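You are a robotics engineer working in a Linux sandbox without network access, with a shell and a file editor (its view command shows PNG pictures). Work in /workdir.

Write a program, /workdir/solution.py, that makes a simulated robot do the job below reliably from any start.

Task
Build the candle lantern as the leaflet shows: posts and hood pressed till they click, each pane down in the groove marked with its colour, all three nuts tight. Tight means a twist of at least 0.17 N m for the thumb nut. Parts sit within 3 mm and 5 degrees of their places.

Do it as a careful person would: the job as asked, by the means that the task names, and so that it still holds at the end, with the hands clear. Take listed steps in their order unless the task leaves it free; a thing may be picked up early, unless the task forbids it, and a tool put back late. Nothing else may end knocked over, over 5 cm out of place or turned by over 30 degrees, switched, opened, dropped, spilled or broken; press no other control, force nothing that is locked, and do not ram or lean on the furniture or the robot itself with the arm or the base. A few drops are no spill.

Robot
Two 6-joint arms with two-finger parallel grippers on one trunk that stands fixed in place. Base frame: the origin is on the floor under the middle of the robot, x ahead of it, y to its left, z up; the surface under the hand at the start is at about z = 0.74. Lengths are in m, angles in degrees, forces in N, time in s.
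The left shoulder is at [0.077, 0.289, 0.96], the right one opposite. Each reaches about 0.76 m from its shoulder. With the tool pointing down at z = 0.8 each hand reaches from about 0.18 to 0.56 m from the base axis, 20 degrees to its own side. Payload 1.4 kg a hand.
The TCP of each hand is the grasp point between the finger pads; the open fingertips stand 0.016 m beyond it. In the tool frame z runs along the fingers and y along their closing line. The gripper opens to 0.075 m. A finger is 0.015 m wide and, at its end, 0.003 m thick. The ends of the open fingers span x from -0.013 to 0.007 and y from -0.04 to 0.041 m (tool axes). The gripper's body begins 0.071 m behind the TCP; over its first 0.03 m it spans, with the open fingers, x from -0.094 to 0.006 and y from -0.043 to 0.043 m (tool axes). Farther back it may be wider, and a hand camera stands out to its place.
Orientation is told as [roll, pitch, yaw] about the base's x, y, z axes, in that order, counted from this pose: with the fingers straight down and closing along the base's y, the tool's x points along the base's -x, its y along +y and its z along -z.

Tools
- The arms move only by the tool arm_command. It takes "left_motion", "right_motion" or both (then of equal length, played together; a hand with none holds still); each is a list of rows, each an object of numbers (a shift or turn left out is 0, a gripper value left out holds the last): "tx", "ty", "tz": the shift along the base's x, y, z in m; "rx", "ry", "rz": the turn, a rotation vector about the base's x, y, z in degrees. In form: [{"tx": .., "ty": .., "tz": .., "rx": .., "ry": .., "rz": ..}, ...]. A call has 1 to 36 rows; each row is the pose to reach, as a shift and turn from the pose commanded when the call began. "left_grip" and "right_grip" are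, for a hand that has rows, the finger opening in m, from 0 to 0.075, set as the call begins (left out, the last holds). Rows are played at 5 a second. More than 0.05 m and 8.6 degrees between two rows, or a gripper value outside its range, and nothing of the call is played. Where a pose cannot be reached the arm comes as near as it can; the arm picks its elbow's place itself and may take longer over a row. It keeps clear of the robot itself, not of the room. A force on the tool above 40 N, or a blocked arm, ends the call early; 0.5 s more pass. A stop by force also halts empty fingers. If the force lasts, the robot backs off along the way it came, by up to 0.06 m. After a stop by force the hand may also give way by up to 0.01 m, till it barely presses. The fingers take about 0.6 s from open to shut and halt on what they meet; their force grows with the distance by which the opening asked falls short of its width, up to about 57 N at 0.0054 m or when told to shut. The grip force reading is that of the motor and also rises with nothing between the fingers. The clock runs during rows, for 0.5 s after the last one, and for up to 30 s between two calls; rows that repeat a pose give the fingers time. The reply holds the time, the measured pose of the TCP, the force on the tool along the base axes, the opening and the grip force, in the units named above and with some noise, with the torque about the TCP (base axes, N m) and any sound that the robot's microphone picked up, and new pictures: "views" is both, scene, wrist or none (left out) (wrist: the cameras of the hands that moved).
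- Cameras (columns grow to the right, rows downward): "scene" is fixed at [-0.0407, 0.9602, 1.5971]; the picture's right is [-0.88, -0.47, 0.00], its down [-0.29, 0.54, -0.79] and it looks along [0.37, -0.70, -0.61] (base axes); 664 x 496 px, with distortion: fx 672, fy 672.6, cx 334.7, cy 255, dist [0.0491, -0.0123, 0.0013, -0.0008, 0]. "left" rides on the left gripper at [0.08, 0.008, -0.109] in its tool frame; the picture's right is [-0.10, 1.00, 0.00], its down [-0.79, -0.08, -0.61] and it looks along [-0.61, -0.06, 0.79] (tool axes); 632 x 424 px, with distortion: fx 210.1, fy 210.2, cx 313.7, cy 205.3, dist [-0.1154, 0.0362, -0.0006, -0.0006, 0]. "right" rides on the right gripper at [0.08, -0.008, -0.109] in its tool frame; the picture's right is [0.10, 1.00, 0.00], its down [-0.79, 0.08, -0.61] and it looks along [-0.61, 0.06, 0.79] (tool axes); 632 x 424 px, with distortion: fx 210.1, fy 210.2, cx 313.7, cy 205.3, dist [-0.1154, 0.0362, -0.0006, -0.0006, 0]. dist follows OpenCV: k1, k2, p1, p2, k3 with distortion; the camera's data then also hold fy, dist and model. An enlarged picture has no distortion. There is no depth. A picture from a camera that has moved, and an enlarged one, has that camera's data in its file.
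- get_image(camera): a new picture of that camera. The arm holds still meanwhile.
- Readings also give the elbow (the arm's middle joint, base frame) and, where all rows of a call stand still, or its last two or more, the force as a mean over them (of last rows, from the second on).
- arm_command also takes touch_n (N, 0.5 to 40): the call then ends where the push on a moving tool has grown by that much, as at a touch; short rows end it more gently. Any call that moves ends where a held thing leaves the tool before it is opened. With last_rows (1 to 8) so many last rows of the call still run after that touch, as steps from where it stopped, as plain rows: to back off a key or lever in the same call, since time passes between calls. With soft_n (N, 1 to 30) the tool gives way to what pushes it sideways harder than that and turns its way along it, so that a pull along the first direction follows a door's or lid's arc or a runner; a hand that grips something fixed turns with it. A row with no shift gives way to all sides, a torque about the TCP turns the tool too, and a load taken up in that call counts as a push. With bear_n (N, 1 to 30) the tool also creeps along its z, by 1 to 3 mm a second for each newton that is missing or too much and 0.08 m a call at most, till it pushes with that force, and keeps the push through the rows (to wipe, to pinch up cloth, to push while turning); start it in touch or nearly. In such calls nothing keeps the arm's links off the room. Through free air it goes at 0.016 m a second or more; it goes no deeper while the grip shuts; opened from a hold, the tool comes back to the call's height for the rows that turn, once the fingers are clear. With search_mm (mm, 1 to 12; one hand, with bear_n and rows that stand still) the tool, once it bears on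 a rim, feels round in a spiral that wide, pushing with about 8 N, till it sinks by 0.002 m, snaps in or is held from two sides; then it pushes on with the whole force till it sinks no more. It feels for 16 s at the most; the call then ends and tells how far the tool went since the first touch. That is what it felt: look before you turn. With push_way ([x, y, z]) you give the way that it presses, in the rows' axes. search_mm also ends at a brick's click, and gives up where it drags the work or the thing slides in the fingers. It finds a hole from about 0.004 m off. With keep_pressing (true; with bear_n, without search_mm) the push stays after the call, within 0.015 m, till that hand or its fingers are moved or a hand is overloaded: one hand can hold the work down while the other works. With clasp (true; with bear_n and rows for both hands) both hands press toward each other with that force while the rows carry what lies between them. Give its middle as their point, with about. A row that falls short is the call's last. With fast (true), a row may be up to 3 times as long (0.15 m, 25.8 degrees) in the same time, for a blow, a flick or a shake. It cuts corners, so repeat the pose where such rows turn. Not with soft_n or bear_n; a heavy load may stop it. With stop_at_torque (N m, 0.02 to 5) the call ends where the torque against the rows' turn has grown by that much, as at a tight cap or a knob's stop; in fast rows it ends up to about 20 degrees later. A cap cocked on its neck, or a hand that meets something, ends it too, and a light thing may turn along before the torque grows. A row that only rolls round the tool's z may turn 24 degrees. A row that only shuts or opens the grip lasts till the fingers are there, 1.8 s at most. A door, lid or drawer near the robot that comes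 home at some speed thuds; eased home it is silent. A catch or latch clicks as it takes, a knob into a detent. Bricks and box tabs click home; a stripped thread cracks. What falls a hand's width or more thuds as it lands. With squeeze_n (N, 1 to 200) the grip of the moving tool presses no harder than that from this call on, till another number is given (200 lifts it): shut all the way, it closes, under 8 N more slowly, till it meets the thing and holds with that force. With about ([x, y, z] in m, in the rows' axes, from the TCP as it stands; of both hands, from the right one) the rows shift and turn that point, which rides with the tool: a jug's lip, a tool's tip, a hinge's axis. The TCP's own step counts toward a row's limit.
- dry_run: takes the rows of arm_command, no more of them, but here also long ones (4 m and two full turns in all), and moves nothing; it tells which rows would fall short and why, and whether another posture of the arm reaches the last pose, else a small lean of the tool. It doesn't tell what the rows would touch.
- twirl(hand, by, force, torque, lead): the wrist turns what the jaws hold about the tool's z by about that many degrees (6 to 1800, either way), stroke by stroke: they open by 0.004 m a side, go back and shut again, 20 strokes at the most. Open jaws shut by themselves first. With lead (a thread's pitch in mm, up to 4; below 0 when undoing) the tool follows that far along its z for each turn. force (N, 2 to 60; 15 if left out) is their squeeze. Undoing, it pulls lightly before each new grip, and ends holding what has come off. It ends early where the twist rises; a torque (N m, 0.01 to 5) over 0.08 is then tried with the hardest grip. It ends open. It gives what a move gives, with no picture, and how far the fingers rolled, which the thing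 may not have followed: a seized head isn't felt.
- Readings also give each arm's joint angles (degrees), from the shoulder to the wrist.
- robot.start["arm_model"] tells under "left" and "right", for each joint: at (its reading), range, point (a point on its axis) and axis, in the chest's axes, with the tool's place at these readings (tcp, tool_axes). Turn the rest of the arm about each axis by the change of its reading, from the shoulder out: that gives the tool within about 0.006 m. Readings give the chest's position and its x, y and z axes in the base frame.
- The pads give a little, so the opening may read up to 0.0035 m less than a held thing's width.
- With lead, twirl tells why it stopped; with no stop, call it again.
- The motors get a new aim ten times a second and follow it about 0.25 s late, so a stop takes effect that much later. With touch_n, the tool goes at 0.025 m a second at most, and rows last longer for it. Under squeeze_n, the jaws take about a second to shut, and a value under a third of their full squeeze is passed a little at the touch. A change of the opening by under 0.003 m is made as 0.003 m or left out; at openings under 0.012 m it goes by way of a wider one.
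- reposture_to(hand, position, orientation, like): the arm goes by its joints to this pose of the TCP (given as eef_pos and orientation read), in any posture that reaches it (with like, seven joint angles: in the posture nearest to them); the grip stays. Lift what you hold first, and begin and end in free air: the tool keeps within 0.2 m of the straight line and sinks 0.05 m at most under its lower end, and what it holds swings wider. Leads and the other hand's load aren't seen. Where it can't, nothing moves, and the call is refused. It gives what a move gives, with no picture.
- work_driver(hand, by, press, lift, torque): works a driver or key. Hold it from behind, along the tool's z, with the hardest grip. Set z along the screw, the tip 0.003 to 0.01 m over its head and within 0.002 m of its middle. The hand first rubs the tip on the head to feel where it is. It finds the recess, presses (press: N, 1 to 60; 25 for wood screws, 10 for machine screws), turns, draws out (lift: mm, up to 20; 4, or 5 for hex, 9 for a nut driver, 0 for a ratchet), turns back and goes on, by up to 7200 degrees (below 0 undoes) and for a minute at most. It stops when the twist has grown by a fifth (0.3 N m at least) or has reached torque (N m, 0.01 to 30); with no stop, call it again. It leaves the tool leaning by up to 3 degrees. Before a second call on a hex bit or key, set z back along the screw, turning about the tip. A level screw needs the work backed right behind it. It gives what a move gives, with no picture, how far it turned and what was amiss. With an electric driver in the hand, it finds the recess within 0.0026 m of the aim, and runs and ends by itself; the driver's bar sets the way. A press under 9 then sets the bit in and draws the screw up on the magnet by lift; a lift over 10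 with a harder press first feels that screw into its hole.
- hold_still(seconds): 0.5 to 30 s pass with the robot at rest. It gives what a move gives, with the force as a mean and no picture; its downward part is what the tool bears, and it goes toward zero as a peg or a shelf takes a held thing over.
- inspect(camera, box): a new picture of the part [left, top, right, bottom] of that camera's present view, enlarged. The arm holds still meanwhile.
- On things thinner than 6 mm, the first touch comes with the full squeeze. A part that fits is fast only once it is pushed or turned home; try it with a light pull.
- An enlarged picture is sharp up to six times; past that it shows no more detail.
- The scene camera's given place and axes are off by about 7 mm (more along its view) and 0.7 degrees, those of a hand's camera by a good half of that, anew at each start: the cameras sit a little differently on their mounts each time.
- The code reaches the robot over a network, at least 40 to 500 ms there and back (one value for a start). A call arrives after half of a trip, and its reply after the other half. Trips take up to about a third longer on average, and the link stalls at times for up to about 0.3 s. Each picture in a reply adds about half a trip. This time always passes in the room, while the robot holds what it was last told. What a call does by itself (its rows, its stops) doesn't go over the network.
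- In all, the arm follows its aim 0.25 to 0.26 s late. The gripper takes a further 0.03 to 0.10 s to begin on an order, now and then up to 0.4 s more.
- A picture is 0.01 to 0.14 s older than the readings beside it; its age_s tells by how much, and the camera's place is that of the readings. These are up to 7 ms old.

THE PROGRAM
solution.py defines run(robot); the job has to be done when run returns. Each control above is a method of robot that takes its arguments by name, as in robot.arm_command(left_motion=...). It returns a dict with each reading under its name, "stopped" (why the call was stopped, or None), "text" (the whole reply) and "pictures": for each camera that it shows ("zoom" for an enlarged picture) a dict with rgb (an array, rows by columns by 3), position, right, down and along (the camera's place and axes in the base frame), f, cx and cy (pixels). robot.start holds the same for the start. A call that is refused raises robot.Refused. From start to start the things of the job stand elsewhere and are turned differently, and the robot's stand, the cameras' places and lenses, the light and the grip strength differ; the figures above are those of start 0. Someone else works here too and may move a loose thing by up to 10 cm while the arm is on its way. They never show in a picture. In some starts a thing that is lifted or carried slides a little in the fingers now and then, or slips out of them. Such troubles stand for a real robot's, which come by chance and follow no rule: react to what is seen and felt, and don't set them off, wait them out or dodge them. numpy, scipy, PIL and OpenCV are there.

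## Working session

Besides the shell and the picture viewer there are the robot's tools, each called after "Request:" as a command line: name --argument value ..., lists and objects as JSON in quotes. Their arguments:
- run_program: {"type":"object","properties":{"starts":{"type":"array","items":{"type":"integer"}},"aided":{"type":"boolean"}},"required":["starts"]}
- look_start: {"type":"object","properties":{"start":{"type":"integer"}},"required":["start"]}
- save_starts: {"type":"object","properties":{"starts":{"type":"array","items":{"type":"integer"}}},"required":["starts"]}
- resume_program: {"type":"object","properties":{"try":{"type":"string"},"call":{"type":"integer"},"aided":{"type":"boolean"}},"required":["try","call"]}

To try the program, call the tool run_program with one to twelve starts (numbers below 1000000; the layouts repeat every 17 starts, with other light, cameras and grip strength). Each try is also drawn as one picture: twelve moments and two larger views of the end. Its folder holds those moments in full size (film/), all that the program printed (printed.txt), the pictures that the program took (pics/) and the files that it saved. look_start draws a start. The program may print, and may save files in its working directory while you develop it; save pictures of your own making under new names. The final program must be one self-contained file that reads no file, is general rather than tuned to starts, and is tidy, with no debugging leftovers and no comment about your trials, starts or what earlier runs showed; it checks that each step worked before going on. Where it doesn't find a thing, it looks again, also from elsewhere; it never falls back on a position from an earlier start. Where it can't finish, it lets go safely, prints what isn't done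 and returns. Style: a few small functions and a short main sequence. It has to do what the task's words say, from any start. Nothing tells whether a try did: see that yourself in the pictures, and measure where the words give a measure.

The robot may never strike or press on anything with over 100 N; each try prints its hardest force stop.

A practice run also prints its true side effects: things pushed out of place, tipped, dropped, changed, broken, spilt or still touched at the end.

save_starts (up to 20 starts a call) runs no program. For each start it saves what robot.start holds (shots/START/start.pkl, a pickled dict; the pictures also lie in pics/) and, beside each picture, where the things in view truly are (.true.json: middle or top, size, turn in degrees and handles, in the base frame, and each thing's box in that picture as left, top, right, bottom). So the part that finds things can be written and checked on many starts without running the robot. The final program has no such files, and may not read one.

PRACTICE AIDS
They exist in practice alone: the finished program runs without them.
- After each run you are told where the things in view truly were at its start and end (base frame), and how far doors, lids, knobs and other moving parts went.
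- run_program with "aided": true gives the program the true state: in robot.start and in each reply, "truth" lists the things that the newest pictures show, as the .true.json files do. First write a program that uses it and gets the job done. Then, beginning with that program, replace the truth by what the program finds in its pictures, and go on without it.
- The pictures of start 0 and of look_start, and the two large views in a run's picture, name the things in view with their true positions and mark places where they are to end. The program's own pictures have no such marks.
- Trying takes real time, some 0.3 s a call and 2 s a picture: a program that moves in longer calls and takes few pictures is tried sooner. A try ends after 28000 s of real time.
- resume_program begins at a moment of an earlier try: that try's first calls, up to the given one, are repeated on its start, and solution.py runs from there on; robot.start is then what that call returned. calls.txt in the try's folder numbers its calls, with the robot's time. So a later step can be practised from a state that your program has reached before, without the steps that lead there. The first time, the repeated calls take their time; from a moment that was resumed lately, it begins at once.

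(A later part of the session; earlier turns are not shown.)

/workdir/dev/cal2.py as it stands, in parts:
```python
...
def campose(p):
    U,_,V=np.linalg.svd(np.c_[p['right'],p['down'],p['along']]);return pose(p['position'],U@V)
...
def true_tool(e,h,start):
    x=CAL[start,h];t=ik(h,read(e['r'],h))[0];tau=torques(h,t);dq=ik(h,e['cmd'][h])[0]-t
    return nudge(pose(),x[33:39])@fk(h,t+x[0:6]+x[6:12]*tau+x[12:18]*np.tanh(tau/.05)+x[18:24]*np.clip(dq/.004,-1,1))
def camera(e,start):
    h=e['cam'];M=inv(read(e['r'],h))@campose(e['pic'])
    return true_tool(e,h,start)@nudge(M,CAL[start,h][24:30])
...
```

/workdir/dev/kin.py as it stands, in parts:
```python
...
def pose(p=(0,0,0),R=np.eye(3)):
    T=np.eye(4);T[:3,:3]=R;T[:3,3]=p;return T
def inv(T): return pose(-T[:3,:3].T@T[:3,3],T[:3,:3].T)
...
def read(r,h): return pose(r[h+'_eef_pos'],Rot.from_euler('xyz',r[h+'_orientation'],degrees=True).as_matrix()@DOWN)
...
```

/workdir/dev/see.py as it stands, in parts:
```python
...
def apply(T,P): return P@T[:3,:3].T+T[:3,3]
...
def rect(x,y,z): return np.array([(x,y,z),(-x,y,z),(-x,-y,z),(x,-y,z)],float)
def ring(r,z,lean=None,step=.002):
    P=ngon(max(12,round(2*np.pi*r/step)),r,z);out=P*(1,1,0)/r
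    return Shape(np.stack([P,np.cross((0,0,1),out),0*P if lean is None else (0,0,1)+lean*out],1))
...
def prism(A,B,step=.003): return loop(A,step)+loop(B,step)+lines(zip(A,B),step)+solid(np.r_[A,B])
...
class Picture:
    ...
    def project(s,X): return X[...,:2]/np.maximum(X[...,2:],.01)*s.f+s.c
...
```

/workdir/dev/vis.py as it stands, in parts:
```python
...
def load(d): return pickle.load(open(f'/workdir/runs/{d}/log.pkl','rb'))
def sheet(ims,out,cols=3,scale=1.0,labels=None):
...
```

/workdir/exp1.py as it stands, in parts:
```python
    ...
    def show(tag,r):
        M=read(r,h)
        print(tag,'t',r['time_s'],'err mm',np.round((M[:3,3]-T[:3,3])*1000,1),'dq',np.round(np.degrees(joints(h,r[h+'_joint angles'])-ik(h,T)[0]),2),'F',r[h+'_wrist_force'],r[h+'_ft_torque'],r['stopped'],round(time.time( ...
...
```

View /workdir/tmp/a.png

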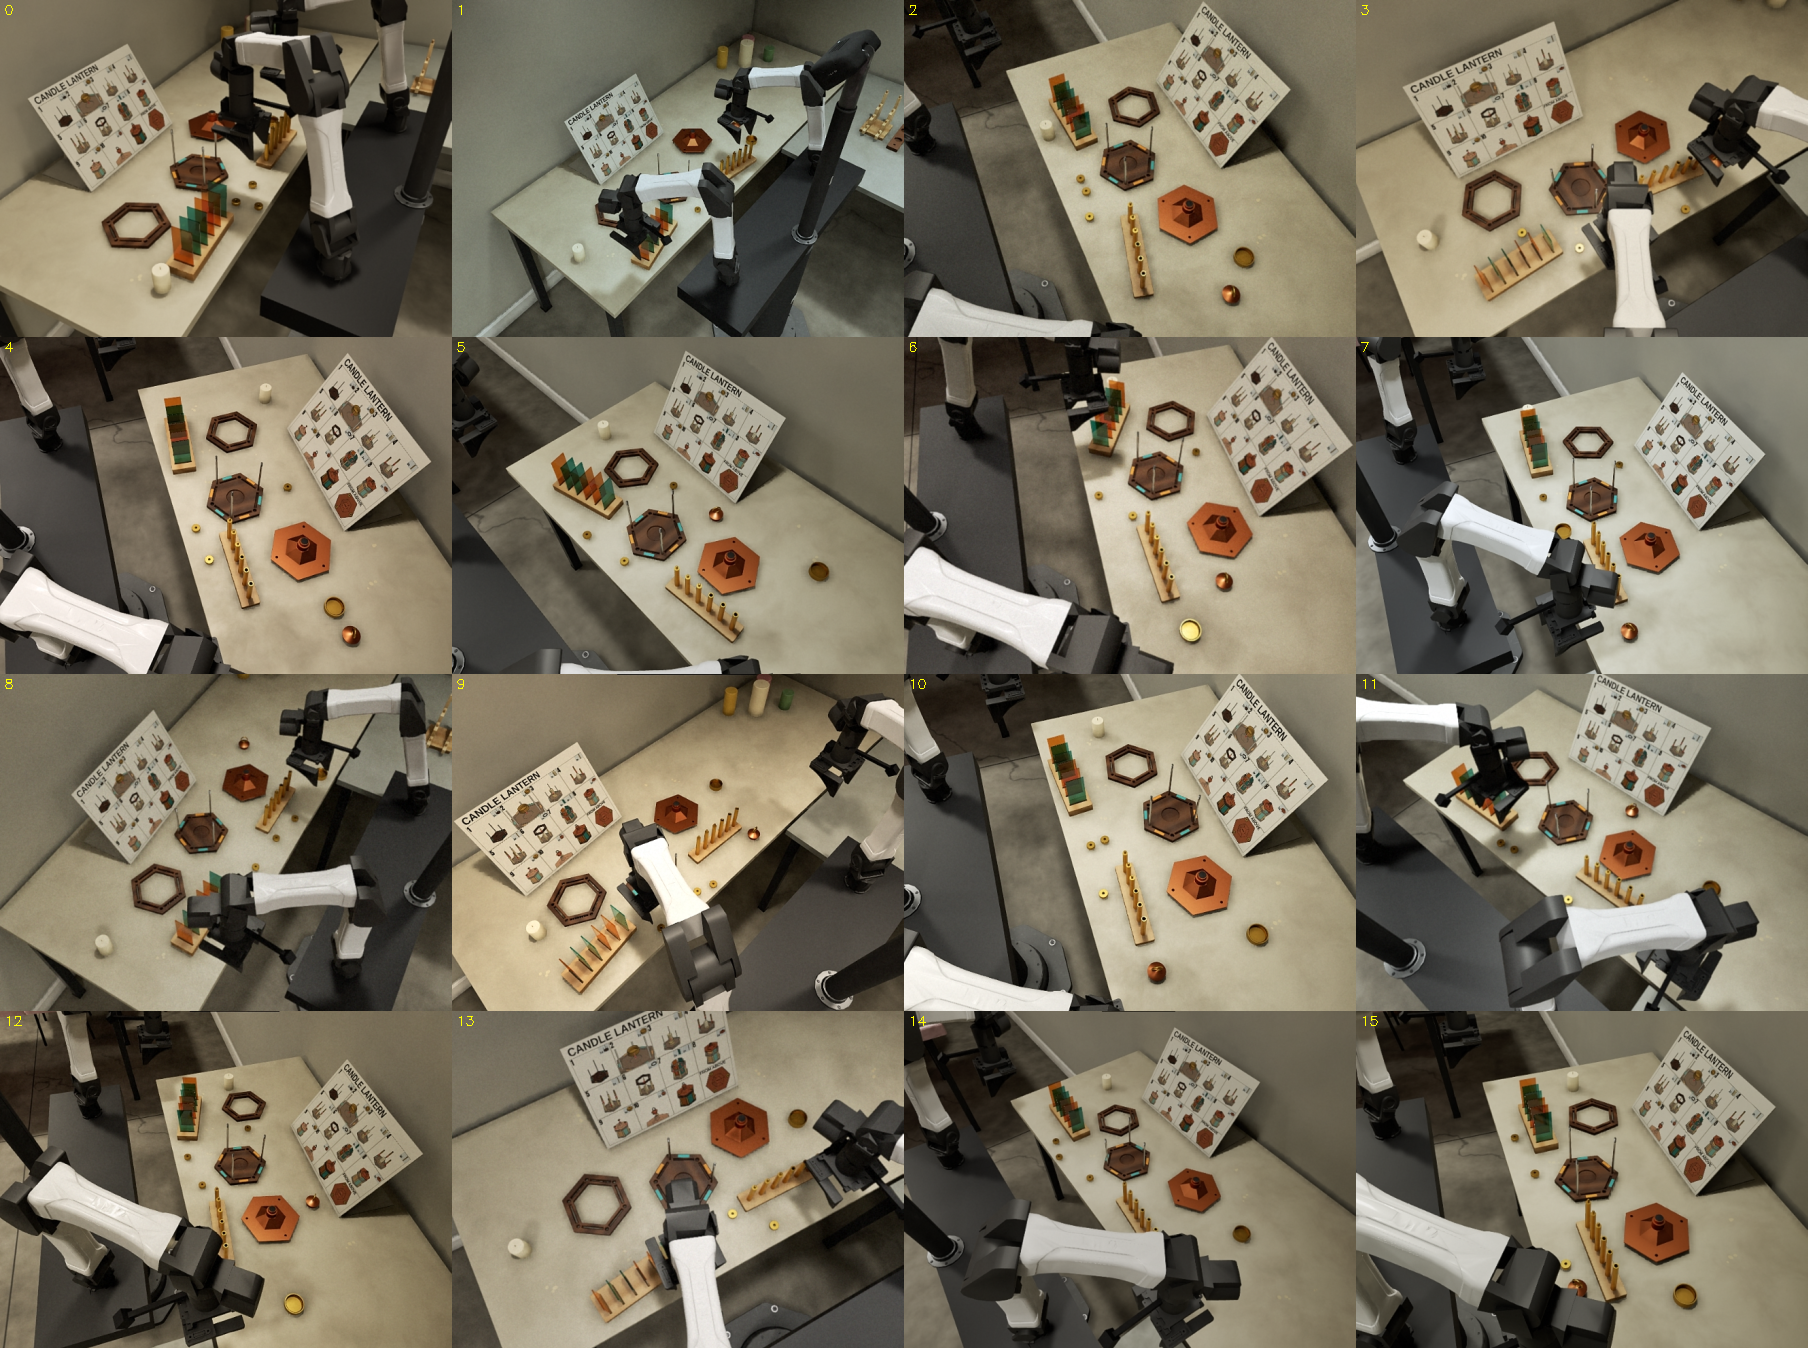

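```bash
cd /workdir/dev; cat > p7.py <<'E'
from cal2 import *
D=load('005_start3');L=[e for e in D['log'] if e['cam']=='scene'];print([(e['tag']) for e in L])
ims=[]
for e in L[:6]:
    p=Picture(e['pic']);C=campose(e['pic']);im=(np.clip(p.rgb/255*1.6,0,1)**.7*255).astype('u1')
    for h in ['left']:
        T=true_tool(e,h,'start3');M=inv(read(D['start'],h))@campose(D['start']['pictures'][h])
        for S,col in ((prism(rect(.014,.014,-.028),rect(.014,.014,0),.002).at(M),(0,255,0)),(prism(rect(.052,.055,-.105),rect(.052,.055,-.071)).at(pose((-.044,0,0))),(255,255,0)),(ring(.002,.016),(255,0,0))):
            for u in p.project(apply(inv(C)@T,S.edges[:,0])): cv2.circle(im,tuple(int(v) for v in u),1,col,-1)
    ims.append(im)
sheet(ims,'a.png',3,.75)
import pickle
for k in range(17):
    s=pickle.load(open(f'/workdir/shots/{k}/start.pkl','rb'));print(k,s['left_eef_pos'],s['right_eef_pos'],s['chest position'],np.round(s['pictures']['scene']['position'],2))
E
python3 p7.py
```

```text
['grip', 'grip', 'grip', 'grip', 'grip', 'grip', 'grip', 'grip', 'grip', 'grip', 'grip', 'grip']
0 [0.3158, 0.1059, 0.9621] [0.3058, -0.1328, 0.9982] [0.0, -0.0001, 0.96] [-0.04  0.96  1.6 ]
1 [0.2791, 0.4391, 0.96] [0.3428, -0.1939, 0.9613] [0.0, -0.0, 0.9601] [-0.32  1.01  2.13]
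2 [0.2699, 0.458, 0.9627] [0.2608, -0.4706, 0.9855] [-0.0, -0.0001, 0.96] [ 0.29 -0.54  1.71]
3 [0.3094, 0.1214, 0.9628] [0.3528, -0.1774, 0.9627] [0.0001, -0.0001, 0.9602] [0.19 0.3  1.81]
4 [0.2772, 0.4403, 0.9992] [0.2462, -0.4814, 1.0092] [0.0001, 0.0003, 0.9598] [ 0.3  -0.57  1.74]
5 [0.2747, 0.4478, 0.9614] [0.2522, -0.4818, 0.9609] [-0.0, -0.0, 0.9599] [ 0.17 -0.5   1.71]
6 [0.3495, 0.1821, 0.9619] [0.2627, -0.4605, 1.0128] [0.0001, -0.0001, 0.96] [ 0.33 -0.57  1.69]
7 [0.2738, 0.4457, 0.9604] [0.2491, -0.4788, 0.9599] [-0.0001, 0.0001, 0.9599] [ 0.13 -0.88  1.86]
8 [0.2685, 0.4541, 1.013] [0.3511, -0.1811, 0.9629] [-0.0002, 0.0002, 0.96] [0.13 0.82 2.02]
9 [0.3528, 0.1793, 0.9618] [0.2634, -0.463, 0.9826] [-0.0001, 0.0002, 0.96] [0.11 0.38 1.71]
10 [0.2571, 0.4683, 0.9606] [0.268, -0.4569, 0.9606] [0.0001, -0.0, 0.96] [ 0.33 -0.53  1.72]
11 [0.3193, 0.0939, 0.9629] [0.2547, -0.4713, 0.9609] [-0.0003, -0.0001, 0.96] [ 0.04 -0.44  1.68]
12 [0.2701, 0.4539, 0.9572] [0.2561, -0.4727, 0.9846] [0.0, -0.0001, 0.9601] [ 0.28 -0.65  1.64]
13 [0.3543, 0.1774, 0.963] [0.3485, -0.1849, 0.9628] [-0.0001, -0.0001, 0.9602] [0.28 0.25 1.83]
14 [0.2634, 0.4614, 0.9608] [0.2629, -0.4641, 0.9617] [-0.0002, 0.0, 0.9602] [ 0.14 -0.58  1.64]
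15 [0.2636, 0.4627, 0.9601] [0.2636, -0.4647, 0.9589] [-0.0001, 0.0001, 0.9601] [ 0.28 -0.68  1.59]
16 [0.2824, 0.4367, 1.0076] [0.2372, -0.4832, 1.0257] [-0.0, -0.0002, 0.9601] [ 0.27 -0.7   1.7 ]
```

View /workdir/tmp/a.png

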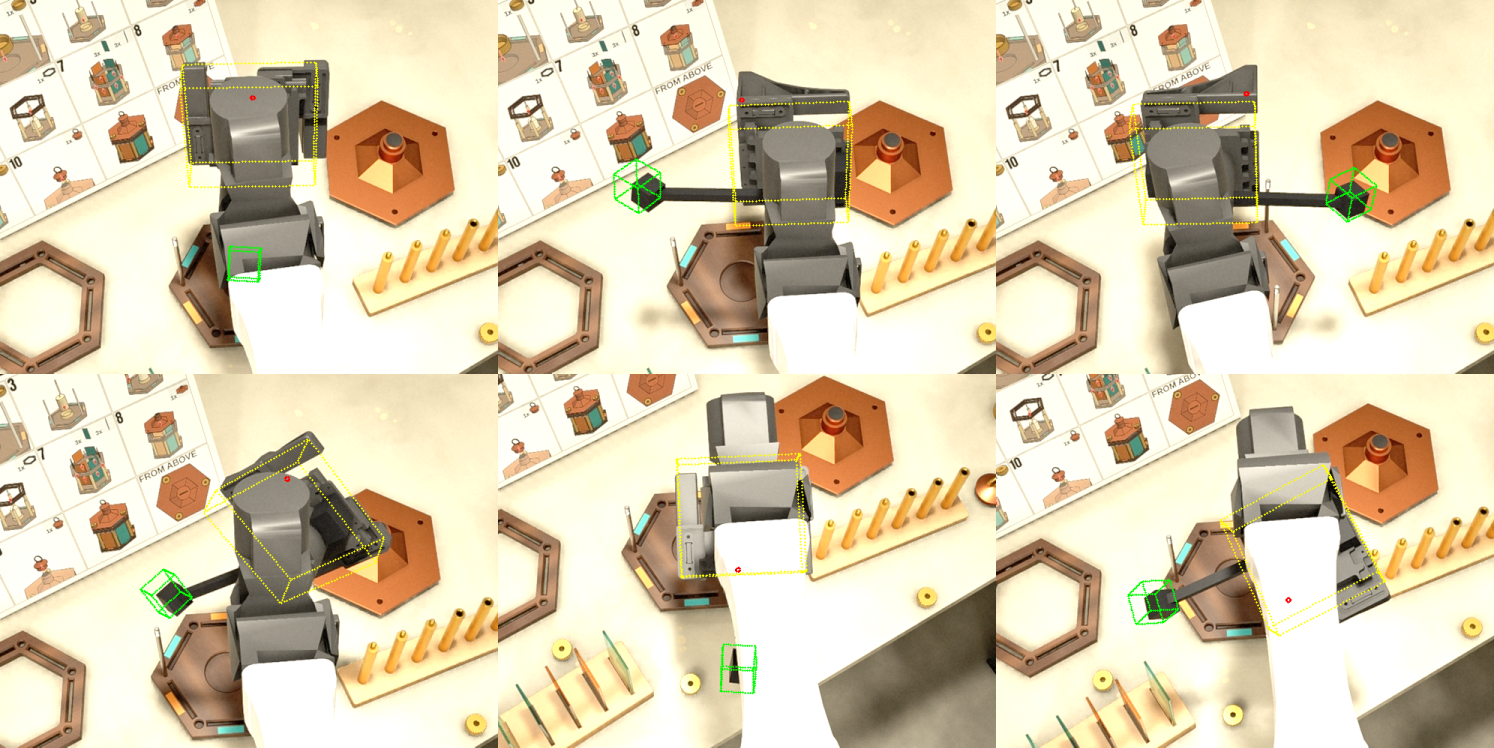

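```bash
mkdir -p /workdir/src; cd /workdir/src
cat > a_geometry.py <<'E'
"""Build the candle lantern.

Every part is known as a wire model that is fitted to the edges in the pictures.  The same fits
calibrate the arms.  One hand carries a part, while its own camera and that of the other hand
line the part up with its place, and see afterwards that it sits there.
"""
import functools
import itertools
from dataclasses import dataclass

import cv2
import numpy as np
from scipy.spatial import ConvexHull
from scipy.spatial.transform import Rotation

TABLE = 0.74
UP = np.array([0.0, 0.0, 1.0])
DOWN = np.diag([-1.0, 1.0, -1.0])
DEGREE = np.pi / 180


class Trouble(Exception):
    """A step did not work out."""


# ---------------------------------------------------------------- poses (4 x 4 matrices)

def norm(v):
    return np.linalg.norm(v, axis=-1)


def unit(v):
    return v / norm(v)[..., None]


def spin(vector):
    return cv2.Rodrigues(np.asarray(vector, float))[0]


def spin_vector(matrix):
    return cv2.Rodrigues(np.ascontiguousarray(matrix[:3, :3]))[0][:, 0]


def pose(position=(0, 0, 0), axes=np.eye(3)):
    result = np.eye(4)
    result[:3, :3], result[:3, 3] = axes, position
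    return result


def turned(degrees):
    return pose(axes=spin(UP * degrees * DEGREE))


def standing(position, degrees=0):
    return pose((*position[:2], TABLE)) @ turned(degrees)


def raised(place, height):
    return pose(UP * height) @ place


def heading(vector):
    return np.arctan2(vector[1], vector[0]) / DEGREE


def inverse(place):
    return pose(-place[:3, 3] @ place[:3, :3], place[:3, :3].T)


def apply(place, points):
    return points @ place[:3, :3].T + place[:3, 3]


def nudge(place, step):
    """The place after a shift and turn (six numbers) along its own axes."""
    return place @ pose(step[:3], spin(step[3:]))


def gap(start, end):
    """The nudge that leads from one place to another."""
    change = inverse(start) @ end
    return np.r_[change[:3, 3], spin_vector(change)]


def carry(place):
    """The matrix that tells a small nudge of a place in the axes that the place is given in."""
    (x, y, z), axes = place[:3, 3], place[:3, :3]
    result = np.zeros((6, 6))
    result[:3, :3] = result[3:, 3:] = axes
    result[:3, 3:] = np.array([(0, -z, y), (z, 0, -x), (-y, x, 0)]) @ axes
    return result


def line(start, end, step=0.01, degrees=4):
    """Evenly spaced places on the straight way, without the first."""
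    change = gap(start, end)
    count = int(max(norm(change[:3]) / step, norm(change[3:]) / DEGREE / degrees)) + 1
    return [nudge(start, change * (k + 1) / count) for k in range(count)]


def doubt(across, height, lean, turn):
    """How far a pose may be off (m and degrees), as the columns of a matrix of nudges."""
    return np.diag([across, across, height, lean * DEGREE, lean * DEGREE, turn * DEGREE])


def joined(*doubts):
    values, vectors = np.linalg.eigh(sum(d @ d.T for d in doubts))
    return vectors * np.sqrt(np.maximum(values, 1e-14))


E
cat > b_shapes.py <<'E'
# ---------------------------------------------------------------- wire models

class Solid:
    """A convex body, by its corners and its faces (normal and offset)."""

    def __init__(self, corners, faces):
        self.corners, self.faces = corners, faces
        self.middle = corners.mean(0)
        self.radius = norm(corners - self.middle).max()

    def at(self, place):
        return Solid(apply(place, self.corners), self.faces @ inverse(place))


class Shape:
    """Edges (point, direction, side seen from), cones, solids and points on the skin."""

    def __init__(self, edges=np.zeros((0, 3, 3)), cones=(), solids=(), skin=np.zeros((0, 3))):
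        self.edges, self.cones, self.solids, self.skin = edges, list(cones), list(solids), skin

    def __add__(self, other):
        return Shape(np.r_[self.edges, other.edges], self.cones + other.cones,
                     self.solids + other.solids, np.r_[self.skin, other.skin])

    def at(self, place):
        edges = self.edges @ place[:3, :3].T
        edges[:, 0] += place[:3, 3]
        return Shape(edges, [(apply(place, ends), radii) for ends, radii in self.cones],
                     [s.at(place) for s in self.solids], apply(place, self.skin))

    def around(self, radius, angles):
        return sum((self.at(turned(a) @ pose((radius, 0, 0))) for a in angles), Shape())

    def outline(self, eye):
        """Points and directions of the edges that face the eye, and of the cones' contours."""
        edges = self.edges[((eye - self.edges[:, 0]) * self.edges[:, 2]).sum(1) >= 0]
        points, ways = [edges[:, 0]], [edges[:, 1]]
        for (a, b), (r0, r1) in self.cones:
            axis = unit(b - a)
            height = (eye - a) @ axis
            out = eye - a - axis * height
            cosine = (r0 + (r1 - r0) * height / norm(b - a)) / norm(out)
            aside = np.cross(axis, unit(out)) * np.sqrt(max(0, 1 - cosine ** 2))
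            for side in (1, -1) if abs(cosine) < 1 else ():
                way = cosine * unit(out) + side * aside
                points.append(spaced(a + r0 * way, b + r1 * way, 0.003))
                ways.append(np.tile(unit(points[-1][1] - points[-1][0]), (len(points[-1]), 1)))
        return np.concatenate(points), np.concatenate(ways)


def hidden(points, eye, solids):
    """Which of the points lie behind one of the solids."""
    result = np.zeros(len(points), bool)
    rays = unit(points - eye)
    for body in solids:
        middle = body.middle - eye
        near = np.flatnonzero(middle @ middle - (rays @ middle) ** 2 < body.radius ** 2)
        if len(near):
            a = points[near] @ body.faces[:, :3].T + body.faces[:, 3] + 0.00025
            b = body.faces[:, :3] @ eye + body.faces[:, 3] + 0.00025
            t = a / np.where(a == b, 1e-12, a - b)
            result[near] |= np.where(b < a, t, 0).max(1, initial=0) < np.where(b >= a, t, 1).min(1, initial=1)
    return result


def spaced(a, b, step):
    count = max(2, round(norm(b - a) / step))
    return a + (b - a) * ((np.arange(count) + 0.5) / count)[:, None]


def polygon(count, radius, z):
    angles = np.arange(count) * 2 * np.pi / count
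    return np.c_[radius * np.cos(angles), radius * np.sin(angles), np.full(count, z)]


def oblong(x, y, z):
    return np.array([(x, y, z), (-x, y, z), (-x, -y, z), (x, -y, z)], float)


def strokes(starts, ends, step=0.003):
    return Shape(np.array([(point, unit(b - a), (0, 0, 0))
                           for a, b in zip(starts, ends) for point in spaced(a, b, step)]))


def loop(corners, step=0.003):
    return strokes(corners, np.roll(corners, -1, 0), step)


def ring(radius, z, inside=False, step=0.002):
    """A circle; one inside a hole shows from the far side only."""
    points = polygon(max(16, round(2 * np.pi * radius / step)), radius, z)
    out = points * (1, 1, 0) / radius
    return Shape(np.stack([points, np.cross(UP, out), (UP - out) * inside], 1))


def solid(*corners):
    corners = np.concatenate(corners).astype(float)
    hull = ConvexHull(corners)
    skin = []
    for a, b, c in corners[hull.simplices]:
        n = int(max(norm(b - a), norm(c - a), norm(c - b)) / 0.004) + 1
        i, j = np.triu_indices(n + 1)
        skin.append(a + np.outer(i, b - c) / n + np.outer(j, c - a) / n)
    skin = np.concatenate(skin)
    keep = np.unique(np.round(skin / (0.006, 0.006, 0.003)), axis=0, return_index=True)[1]
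    return Shape(solids=[Solid(corners, np.unique(hull.equations.round(7), axis=0))], skin=skin[keep])


def block(low, high):
    return solid(list(itertools.product(*zip(low, high))))


def cage(lower, upper, step=0.003):
    return loop(lower, step) + loop(upper, step) + strokes(lower, upper, step)


def prism(lower, upper, step=0.003):
    return cage(lower, upper, step) + solid(lower, upper)


def cone(r0, z0, r1, z1):
    contour = Shape(cones=[(np.outer((z0, z1), UP), (r0, r1))])
    return contour + solid(polygon(16, r0, z0), polygon(16, r1, z1))


def tube(radius, z0, z1):
    return cone(radius, z0, radius, z1)


def drum(radius, z0, z1):
    return tube(radius, z0, z1) + ring(radius, z0) + ring(radius, z1)


# ---------------------------------------------------------------- the parts of the kit

CORNERS, SIDES = range(0, 360, 60), range(30, 360, 60)
RODS, POST_HOLES = CORNERS[::2], CORNERS[1::2]
CORNER_RADIUS, GROOVE_RADIUS, MARK_RADIUS = 0.074, 0.0641, 0.0738
ROD_TOP, PITCH = 0.149, 0.036


def slots(z):
    mouth = loop(oblong(0.0041, 0.0286, z), 0.004) + loop(oblong(0.0021, 0.0266, z - 0.002), 0.004)
    return mouth.around(GROOVE_RADIUS, SIDES)


def base_shape():
    plate = cage(polygon(6, 0.0918, 0), polygon(6, 0.0918, 0.016))
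    plate += Shape(solids=solid(polygon(6, 0.0918, 0), polygon(6, 0.0918, 0.014)).solids,
                   skin=solid(polygon(6, 0.0918, 0), polygon(6, 0.0918, 0.016)).skin)
    recess = ring(0.0275, 0.016) + ring(0.0264, 0.0141, True)
    mark = loop(oblong(0.004, 0.015, 0.0161), 0.002)
    hole = ring(0.00615, 0.016) + ring(0.0048, 0.0144, True)
    rod = tube(0.00287, 0.016, 0.148) + ring(0.0024, 0.1487)
    return (plate + recess + slots(0.016) + mark.around(MARK_RADIUS, SIDES)
            + hole.around(CORNER_RADIUS, POST_HOLES) + rod.around(CORNER_RADIUS, RODS))


def frame_shape():
    def bar(height):
        return solid(*[polygon(6, r, z)[:2] for r in (0.0623, 0.092) for z in (0, height)])

    rims = cage(polygon(6, 0.092, 0), polygon(6, 0.092, 0.012))
    rims += loop(polygon(6, 0.0623, 0)) + loop(polygon(6, 0.0623, 0.012))
    bars = Shape(solids=bar(0.0098).solids, skin=bar(0.012).skin).around(0, CORNERS)
    hole = ring(0.0054, 0.012) + ring(0.0038, 0.0104, True)
    return rims + bars + slots(0.012) + hole.around(CORNER_RADIUS, CORNERS)


def roof_shape():
    plate = prism(polygon(6, 0.092, 0.0128), polygon(6, 0.092, 0.0145))
    hip = prism(polygon(6, 0.048, 0.0145), polygon(6, 0.0189, 0.036))
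    chimney = tube(0.0159, 0.036, 0.056) + ring(0.0159, 0.056) + tube(0.0123, 0.056, 0.0647)
    return plate + hip + chimney + ring(0.0109, 0.066) + ring(0.0036, 0.0145).around(CORNER_RADIUS, RODS)


def cup_shape():
    wall = Shape(cones=tube(0.0253, 0, 0.018).cones, solids=tube(0.0253, 0, 0.015).solids,
                 skin=tube(0.0253, 0, 0.018).skin)
    return wall + ring(0.0253, 0) + ring(0.0253, 0.018) + ring(0.0231, 0.018) + ring(0.021, 0.0151, True)


def hood_shape():
    eye = Shape(skin=tube(0.012, 0.028, 0.053).skin)
    return tube(0.0172, 0, 0.017) + ring(0.0172, 0) + ring(0.0222, 0.0172) + cone(0.0222, 0.0172, 0.004, 0.028) + eye


@dataclass(frozen=True)
class Grip:
    """Where to take a part: the point between the pads, and how far that lies past the TCP."""
    point: tuple
    bite: float
    width: float
    yaws: range = range(0, 360, 15)


@dataclass(frozen=True, eq=False)
class Kind:
    """A sort of part.  It looks the same after a turn by its period; a round one has none."""
    name: str
    shape: Shape
    hue: float
    period: int
    grips: tuple = ()


def corner(angle, radius, z):
    return turned(angle) @ pose((radius, 0, z))


BRASS, COPPER, WALNUT, BEECH, GLASS, WAX = 0.66, 0.27, 0.36, 0.58, -1, -2
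BASE = Kind('base', base_shape(), WALNUT, 120,
            tuple(Grip(tuple(corner(a, CORNER_RADIUS, 0.09)[:3, 3]), 0.005, 0.006) for a in RODS))
CUP = Kind('cup', cup_shape(), BRASS, 0, (Grip((0, 0, 0.015), 0.01, 0.0506),))
CANDLE = Kind('candle', tube(0.0198, 0.001, 0.0605) + ring(0.0198, 0.001) + ring(0.0188, 0.062)
              + tube(0.001, 0.062, 0.07), WAX, 0, (Grip((0, 0, 0.048), 0.005, 0.04),))
SLEEVE = Kind('sleeve', drum(0.00644, 0, 0.096) + ring(0.0055, 0.096), BRASS, 0,
              (Grip((0, 0, 0.084), 0.005, 0.013),))
POST = Kind('post', drum(0.00644, 0.009, 0.105) + tube(0.0029, 0.105, 0.1135) + ring(0.0018, 0.115)
            + tube(0.0044, 0.001, 0.009), BRASS, 0, (Grip((0, 0, 0.093), 0.005, 0.013),))
FRAME = Kind('frame', frame_shape(), WALNUT, 60,
             tuple(Grip(tuple(corner(a, 0.0668, 0.01)[:3, 3]), 0.011, 0.0257, range(a - 90, a + 91, 180))
                   for a in SIDES))
PANE = Kind('pane', prism(oblong(0.0015, 0.026, 0), oblong(0.0015, 0.026, 0.125)), GLASS, 180,
            (Grip((0, 0, 0.123), 0.011, 0.003, range(-90, 91, 180)),))
ROOF = Kind('roof', roof_shape(), COPPER, 120, (Grip((0, 0, 0.051), 0.007, 0.032),))
NUT = Kind('nut', tube(0.0123, 0.0045, 0.013) + ring(0.0123, 0.0045) + ring(0.0119, 0.014) + ring(0.0038, 0.014),
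           BRASS, 0, (Grip((0, 0, 0.011), 0.01, 0.025),))
HOOD = Kind('hood', hood_shape(), COPPER, 0, (Grip((0, 0, 0.0172), 0.006, 0.0445),))
POST_RACK = Kind('post rack', prism(oblong(0.0245, 0.112, 0), oblong(0.0245, 0.112, 0.0155), 0.005), BEECH, 360)
PANE_RACK = Kind('pane rack', prism(oblong(0.111, 0.0367, 0), oblong(0.111, 0.0367, 0.025), 0.005), BEECH, 180)
RACKED = {
    POST_RACK: [(POST, pose((0, (k + 0.5) * PITCH, 0.007))) for k in range(3)]
               + [(SLEEVE, pose((0, -(k + 0.5) * PITCH, 0.016))) for k in range(3)],
    PANE_RACK: [(PANE, pose(((k - 2.5) * PITCH, 0, 0.006))) for k in range(6)]}


E
cat > c_vision.py <<'E'
# ---------------------------------------------------------------- fitting wire models to pictures

class View:
    """An enlarged picture, the place of its camera, and the robot's own solids in it."""

    def __init__(self, picture, camera):
        self.focal, self.centre = picture['f'], np.array([picture['cx'], picture['cy']])
        self.light = cv2.GaussianBlur((picture['rgb'].astype('f4') / 255) ** 2, (0, 0), 0.8)
        self.size = np.array(self.light.shape[1::-1])
        self.camera, self.posture = camera, camera.posture(picture)
        self.place, self.hiders, self.maps = camera.placed(self.posture)[0], [], {}

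    def project(self, points):
        seen = apply(inverse(self.place), points)
        return seen[..., :2] / np.maximum(seen[..., 2:], 0.01) * self.focal + self.centre

    def shows(self, pixels):
        return ((pixels > 3) & (pixels < self.size - 4)).all(-1)

    def gather(self, maps, layers, points):
        """The values of maps (of any scale) at points; 0 outside the picture."""
        pixels = self.project(points)
        index = ((pixels + 0.5) * maps.shape[2] / self.size[0]).astype(int)
        index = np.clip(index, 0, np.array(maps.shape[:0:-1]) - 1)
        return maps[layers, index[..., 1], index[..., 0]] * self.shows(pixels)

    def edge_maps(self, blur):
        """Blurred maps of the edges' strength, for eight directions."""
        if blur not in self.maps:
            scale = 1 if blur < 4 else 0.5
            image = cv2.resize(255 * np.sqrt(self.light), None, fx=scale, fy=scale, interpolation=cv2.INTER_AREA)
            gx, gy = (cv2.Sobel(image, -1, *order, scale=1 / 8) for order in ((1, 0), (0, 1)))
            xx, yy, xy = (np.einsum('ijk,ijk->ij', a, b) for a, b in ((gx, gx), (gy, gy), (gx, gy)))
            power, angle = (xx + yy) / (image.mean(2) + 30) ** 2, np.arctan2(2 * xy, xx - yy)
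            layers = (power / (power + 0.08 ** 2) * np.exp(6 * np.cos(angle - k * np.pi / 4) - 6) for k in range(8))
            layers = (cv2.GaussianBlur(cv2.GaussianBlur(m, (0, 0), 1) ** 2, (0, 0), blur * scale) for m in layers)
            self.maps[blur] = np.sqrt(np.array(list(layers)) * blur * scale)
        return self.maps[blur]

    def tint(self, hue):
        """A map of how well each pixel's colour goes with a material."""
        colour = np.sqrt(self.light)
        colour *= 0.5 / np.median(colour[::4, ::4], (0, 1))
        red, green, blue = colour.transpose(2, 0, 1)
        strength = (colour.max(2) - colour.min(2)) / (colour.max(2) + 0.05)
        if hue == WAX:
            return np.clip(1.5 - 5 * strength, 0, 1) * np.clip(5 * green - 1, 0, 1)
        if hue == GLASS:
            return np.clip(5 * strength - 0.7, 0, 1)
        shade = (green - blue) / np.maximum(red - blue, 0.01)
        return np.clip(5 * strength - 0.7, 0, 1) * np.exp(-((shade - hue) / 0.3) ** 2)

    def crossings(self, pixels, normals, reach):
        """Offsets and strengths of the picture's edges along short lines through pixels."""
        steps = np.arange(-reach - 2, reach + 2.1, 0.5)
        spots = pixels[:, None] + steps[:, None] * normals[:, None]
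        along = normals[:, None, ::-1] * (1, -1)
        profile = sum(cv2.remap(self.light, (spots + k * along).astype('f4'), None, cv2.INTER_LINEAR,
                                borderMode=cv2.BORDER_REPLICATE) for k in (-1.5, 0, 1.5)) / 3
        slope, level = norm(profile[:, 2:] - profile[:, :-2]), profile[:, 2:-2].mean(2) + 1e-4
        a, b, c = slope[:, :-2], slope[:, 1:-1], slope[:, 2:]
        power, peak = (b / (2 * level + 0.235 * np.sqrt(level))) ** 2, (b > a) & (b >= c)
        offsets = steps[2:-2] + 0.25 * (a - c) / np.minimum(a - 2 * b + c, -1e-6)
        return offsets * peak, power / (power + 0.08 ** 2) * peak


class Outline:
    """The edge points of a shape that one view shows."""

    def __init__(self, view, shape, place, hiders=()):
        eye = view.place[:3, 3]
        self.view = view
        self.points, self.ways = shape.outline(apply(inverse(place), eye))
        spots = apply(place, self.points)
        keep = view.shows(view.project(spots)) & ((spots - eye) @ view.place[:3, 2] > 0.02)
        keep &= abs((unit(spots - eye) * (self.ways @ place[:3, :3].T)).sum(1)) < 0.98
        keep[keep] &= ~hidden(self.points[keep], apply(inverse(place), eye), shape.solids)
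        keep[keep] &= ~hidden(spots[keep], eye, [*hiders, *view.hiders])
        self.points, self.ways = self.points[keep], self.ways[keep]

    def drawn(self, place):
        """Pixels, the edges' normals there, and how the pixels move as the place is nudged."""
        view, local = self.view, inverse(self.view.place) @ place
        seen = apply(local, self.points)
        slopes = (local[:2, :3] - seen[:, :2, None] / seen[:, 2:, None] * local[2, :3]) * view.focal / seen[:, 2:, None]
        normals = unit(np.einsum('nij,nj->ni', slopes, self.ways))[:, ::-1] * (1, -1)
        slopes = np.concatenate([slopes, np.cross(self.points[:, None], slopes)], 2)
        return view.project(apply(place, self.points)), normals, slopes

    def sample(self, place, count):
        """Some of the points, with the layer of the edge maps that each belongs to."""
        some = np.random.default_rng(0).permutation(len(self.points))[:count]
        normals = self.drawn(place)[1][some]
        return self.points[some], np.round(np.arctan2(normals[:, 1], normals[:, 0]) * 8 / np.pi).astype(int) % 8

    def measure(self, place, width):
        """For each point: the slope of its offset, the offset of the nearest edge, and a weight."""
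        pixels, normals, slopes = self.drawn(place)
        offsets, strengths = self.view.crossings(pixels, normals, int(2.5 * width) + 1)
        weights = strengths ** 2 * np.exp(-0.5 * (offsets / width) ** 2)
        best = np.arange(len(pixels)), weights.argmax(1)
        return np.einsum('ni,nij->nj', normals, slopes), offsets[best], weights[best]


@dataclass
class Fit:
    """A fitted place, how firmly the pictures hold it, and the share of the edges that they show."""
    place: np.ndarray
    firmness: np.ndarray
    quality: float


def outlines(views, shape, place, hiders):
    found = [Outline(view, shape, place, hiders) for view in views]
    return [outline for outline in found if len(outline.points) >= 12]


def search(traces, place, spread):
    """Try random places within the spread, from coarse to fine, and return the best."""
    random = np.random.default_rng(0)
    samples = [trace.sample(place, 200 // len(traces)) for trace in traces]
    motion = np.concatenate([trace.drawn(place)[2] for trace in traces]) @ spread
    _, reach, ways = np.linalg.svd(motion.reshape(-1, 6) / np.sqrt(len(motion)), full_matrices=False)
    best, scatter = np.zeros((1, 6)), 1.2 * np.eye(6)
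    for blur in [b for b in (12, 12, 6, 6, 3, 3, 1.5, 1.5) if b <= max(norm(reach) / 2, 3)]:
        tries = np.r_[best, random.choice(best, 1000) + random.normal(size=(1000, 6)) @ scatter]
        steps = tries @ spread.T
        turns = Rotation.from_rotvec(steps[:, 3:]).as_matrix().transpose(0, 2, 1)
        score = sum(trace.view.gather(trace.view.edge_maps(blur), layers,
                                      apply(place, points @ turns + steps[:, None, :3])).sum(1)
                    for trace, (points, layers) in zip(traces, samples))
        best = tries[np.argsort(0.004 * (tries ** 2).sum(1) - score / (score.max() + 1e-9))[:30]]
        scatter = np.minimum(0.7 * blur / (reach + 1e-9), 0.5)[:, None] * ways
    return nudge(place, spread @ best[0])


def fit(views, shape, guess, spread, hiders=()):
    """The place near the guess where the shape's edges lie on those of the pictures."""
    traces = outlines(views, shape, guess, hiders)
    place = search(traces, guess, spread) if traces else guess
    step = np.linalg.solve(spread, gap(guess, place))
    for widths in ((3, 2, 1.5), (1.5, 1, 1, 1)):
        traces = outlines(views, shape, place, hiders)
        if not traces:
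            return Fit(guess, np.zeros((6, 6)), 0)
        for width in widths:
            slopes, offsets, weights = map(np.concatenate, zip(*[t.measure(place, width) for t in traces]))
            pull = slopes.T * weights / (1.5 * width) ** 2
            step += np.linalg.solve(spread.T @ pull @ slopes @ spread + np.eye(6), spread.T @ pull @ offsets - step)
            place = nudge(guess, spread @ step)
    return Fit(place, pull @ slopes, weights.mean())


def scan(view, shape, hue, starts, spots, hiders):
    """The likeliest places of a shape, as one of the starts moved to one of the spots."""
    tint, skin = view.tint(hue)[None], shape.skin[::len(shape.skin) // 40 + 1]
    spots = spots[view.shows(view.project(spots)) & ~hidden(spots + 0.01 * UP, view.place[:3, 3], hiders)]
    if not len(spots):
        return []
    scores = np.array([view.gather(tint, 0, spots[:, None] + apply(start, skin)).mean(1) for start in starts])
    scores[scores < 0.5 * scores.max()] = 0
    patches = np.unique(np.round(spots / 0.1), axis=0, return_inverse=True)[1].ravel()
    for start, score in zip(starts, scores):
        for patch in np.unique(patches[score > 0]):
            near = (patches == patch) & (score > 0)
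            place = pose(spots[near].mean(0)) @ start
            points, layers = Outline(view, shape, place).sample(place, 120)
            edges = view.gather(view.edge_maps(3), layers, spots[near, None] + apply(start, points))
            score[near] *= edges.sum(1) / (len(points) + 10)
    places = []
    while len(places) < 4 and scores.max() > 0.02:
        k, spot = np.unravel_index(scores.argmax(), scores.shape)
        places.append(pose(spots[spot]) @ starts[k])
        scores[:, norm(spots - spots[spot]) < 0.022] = 0
    return places


E
```

```text
(no output)
```

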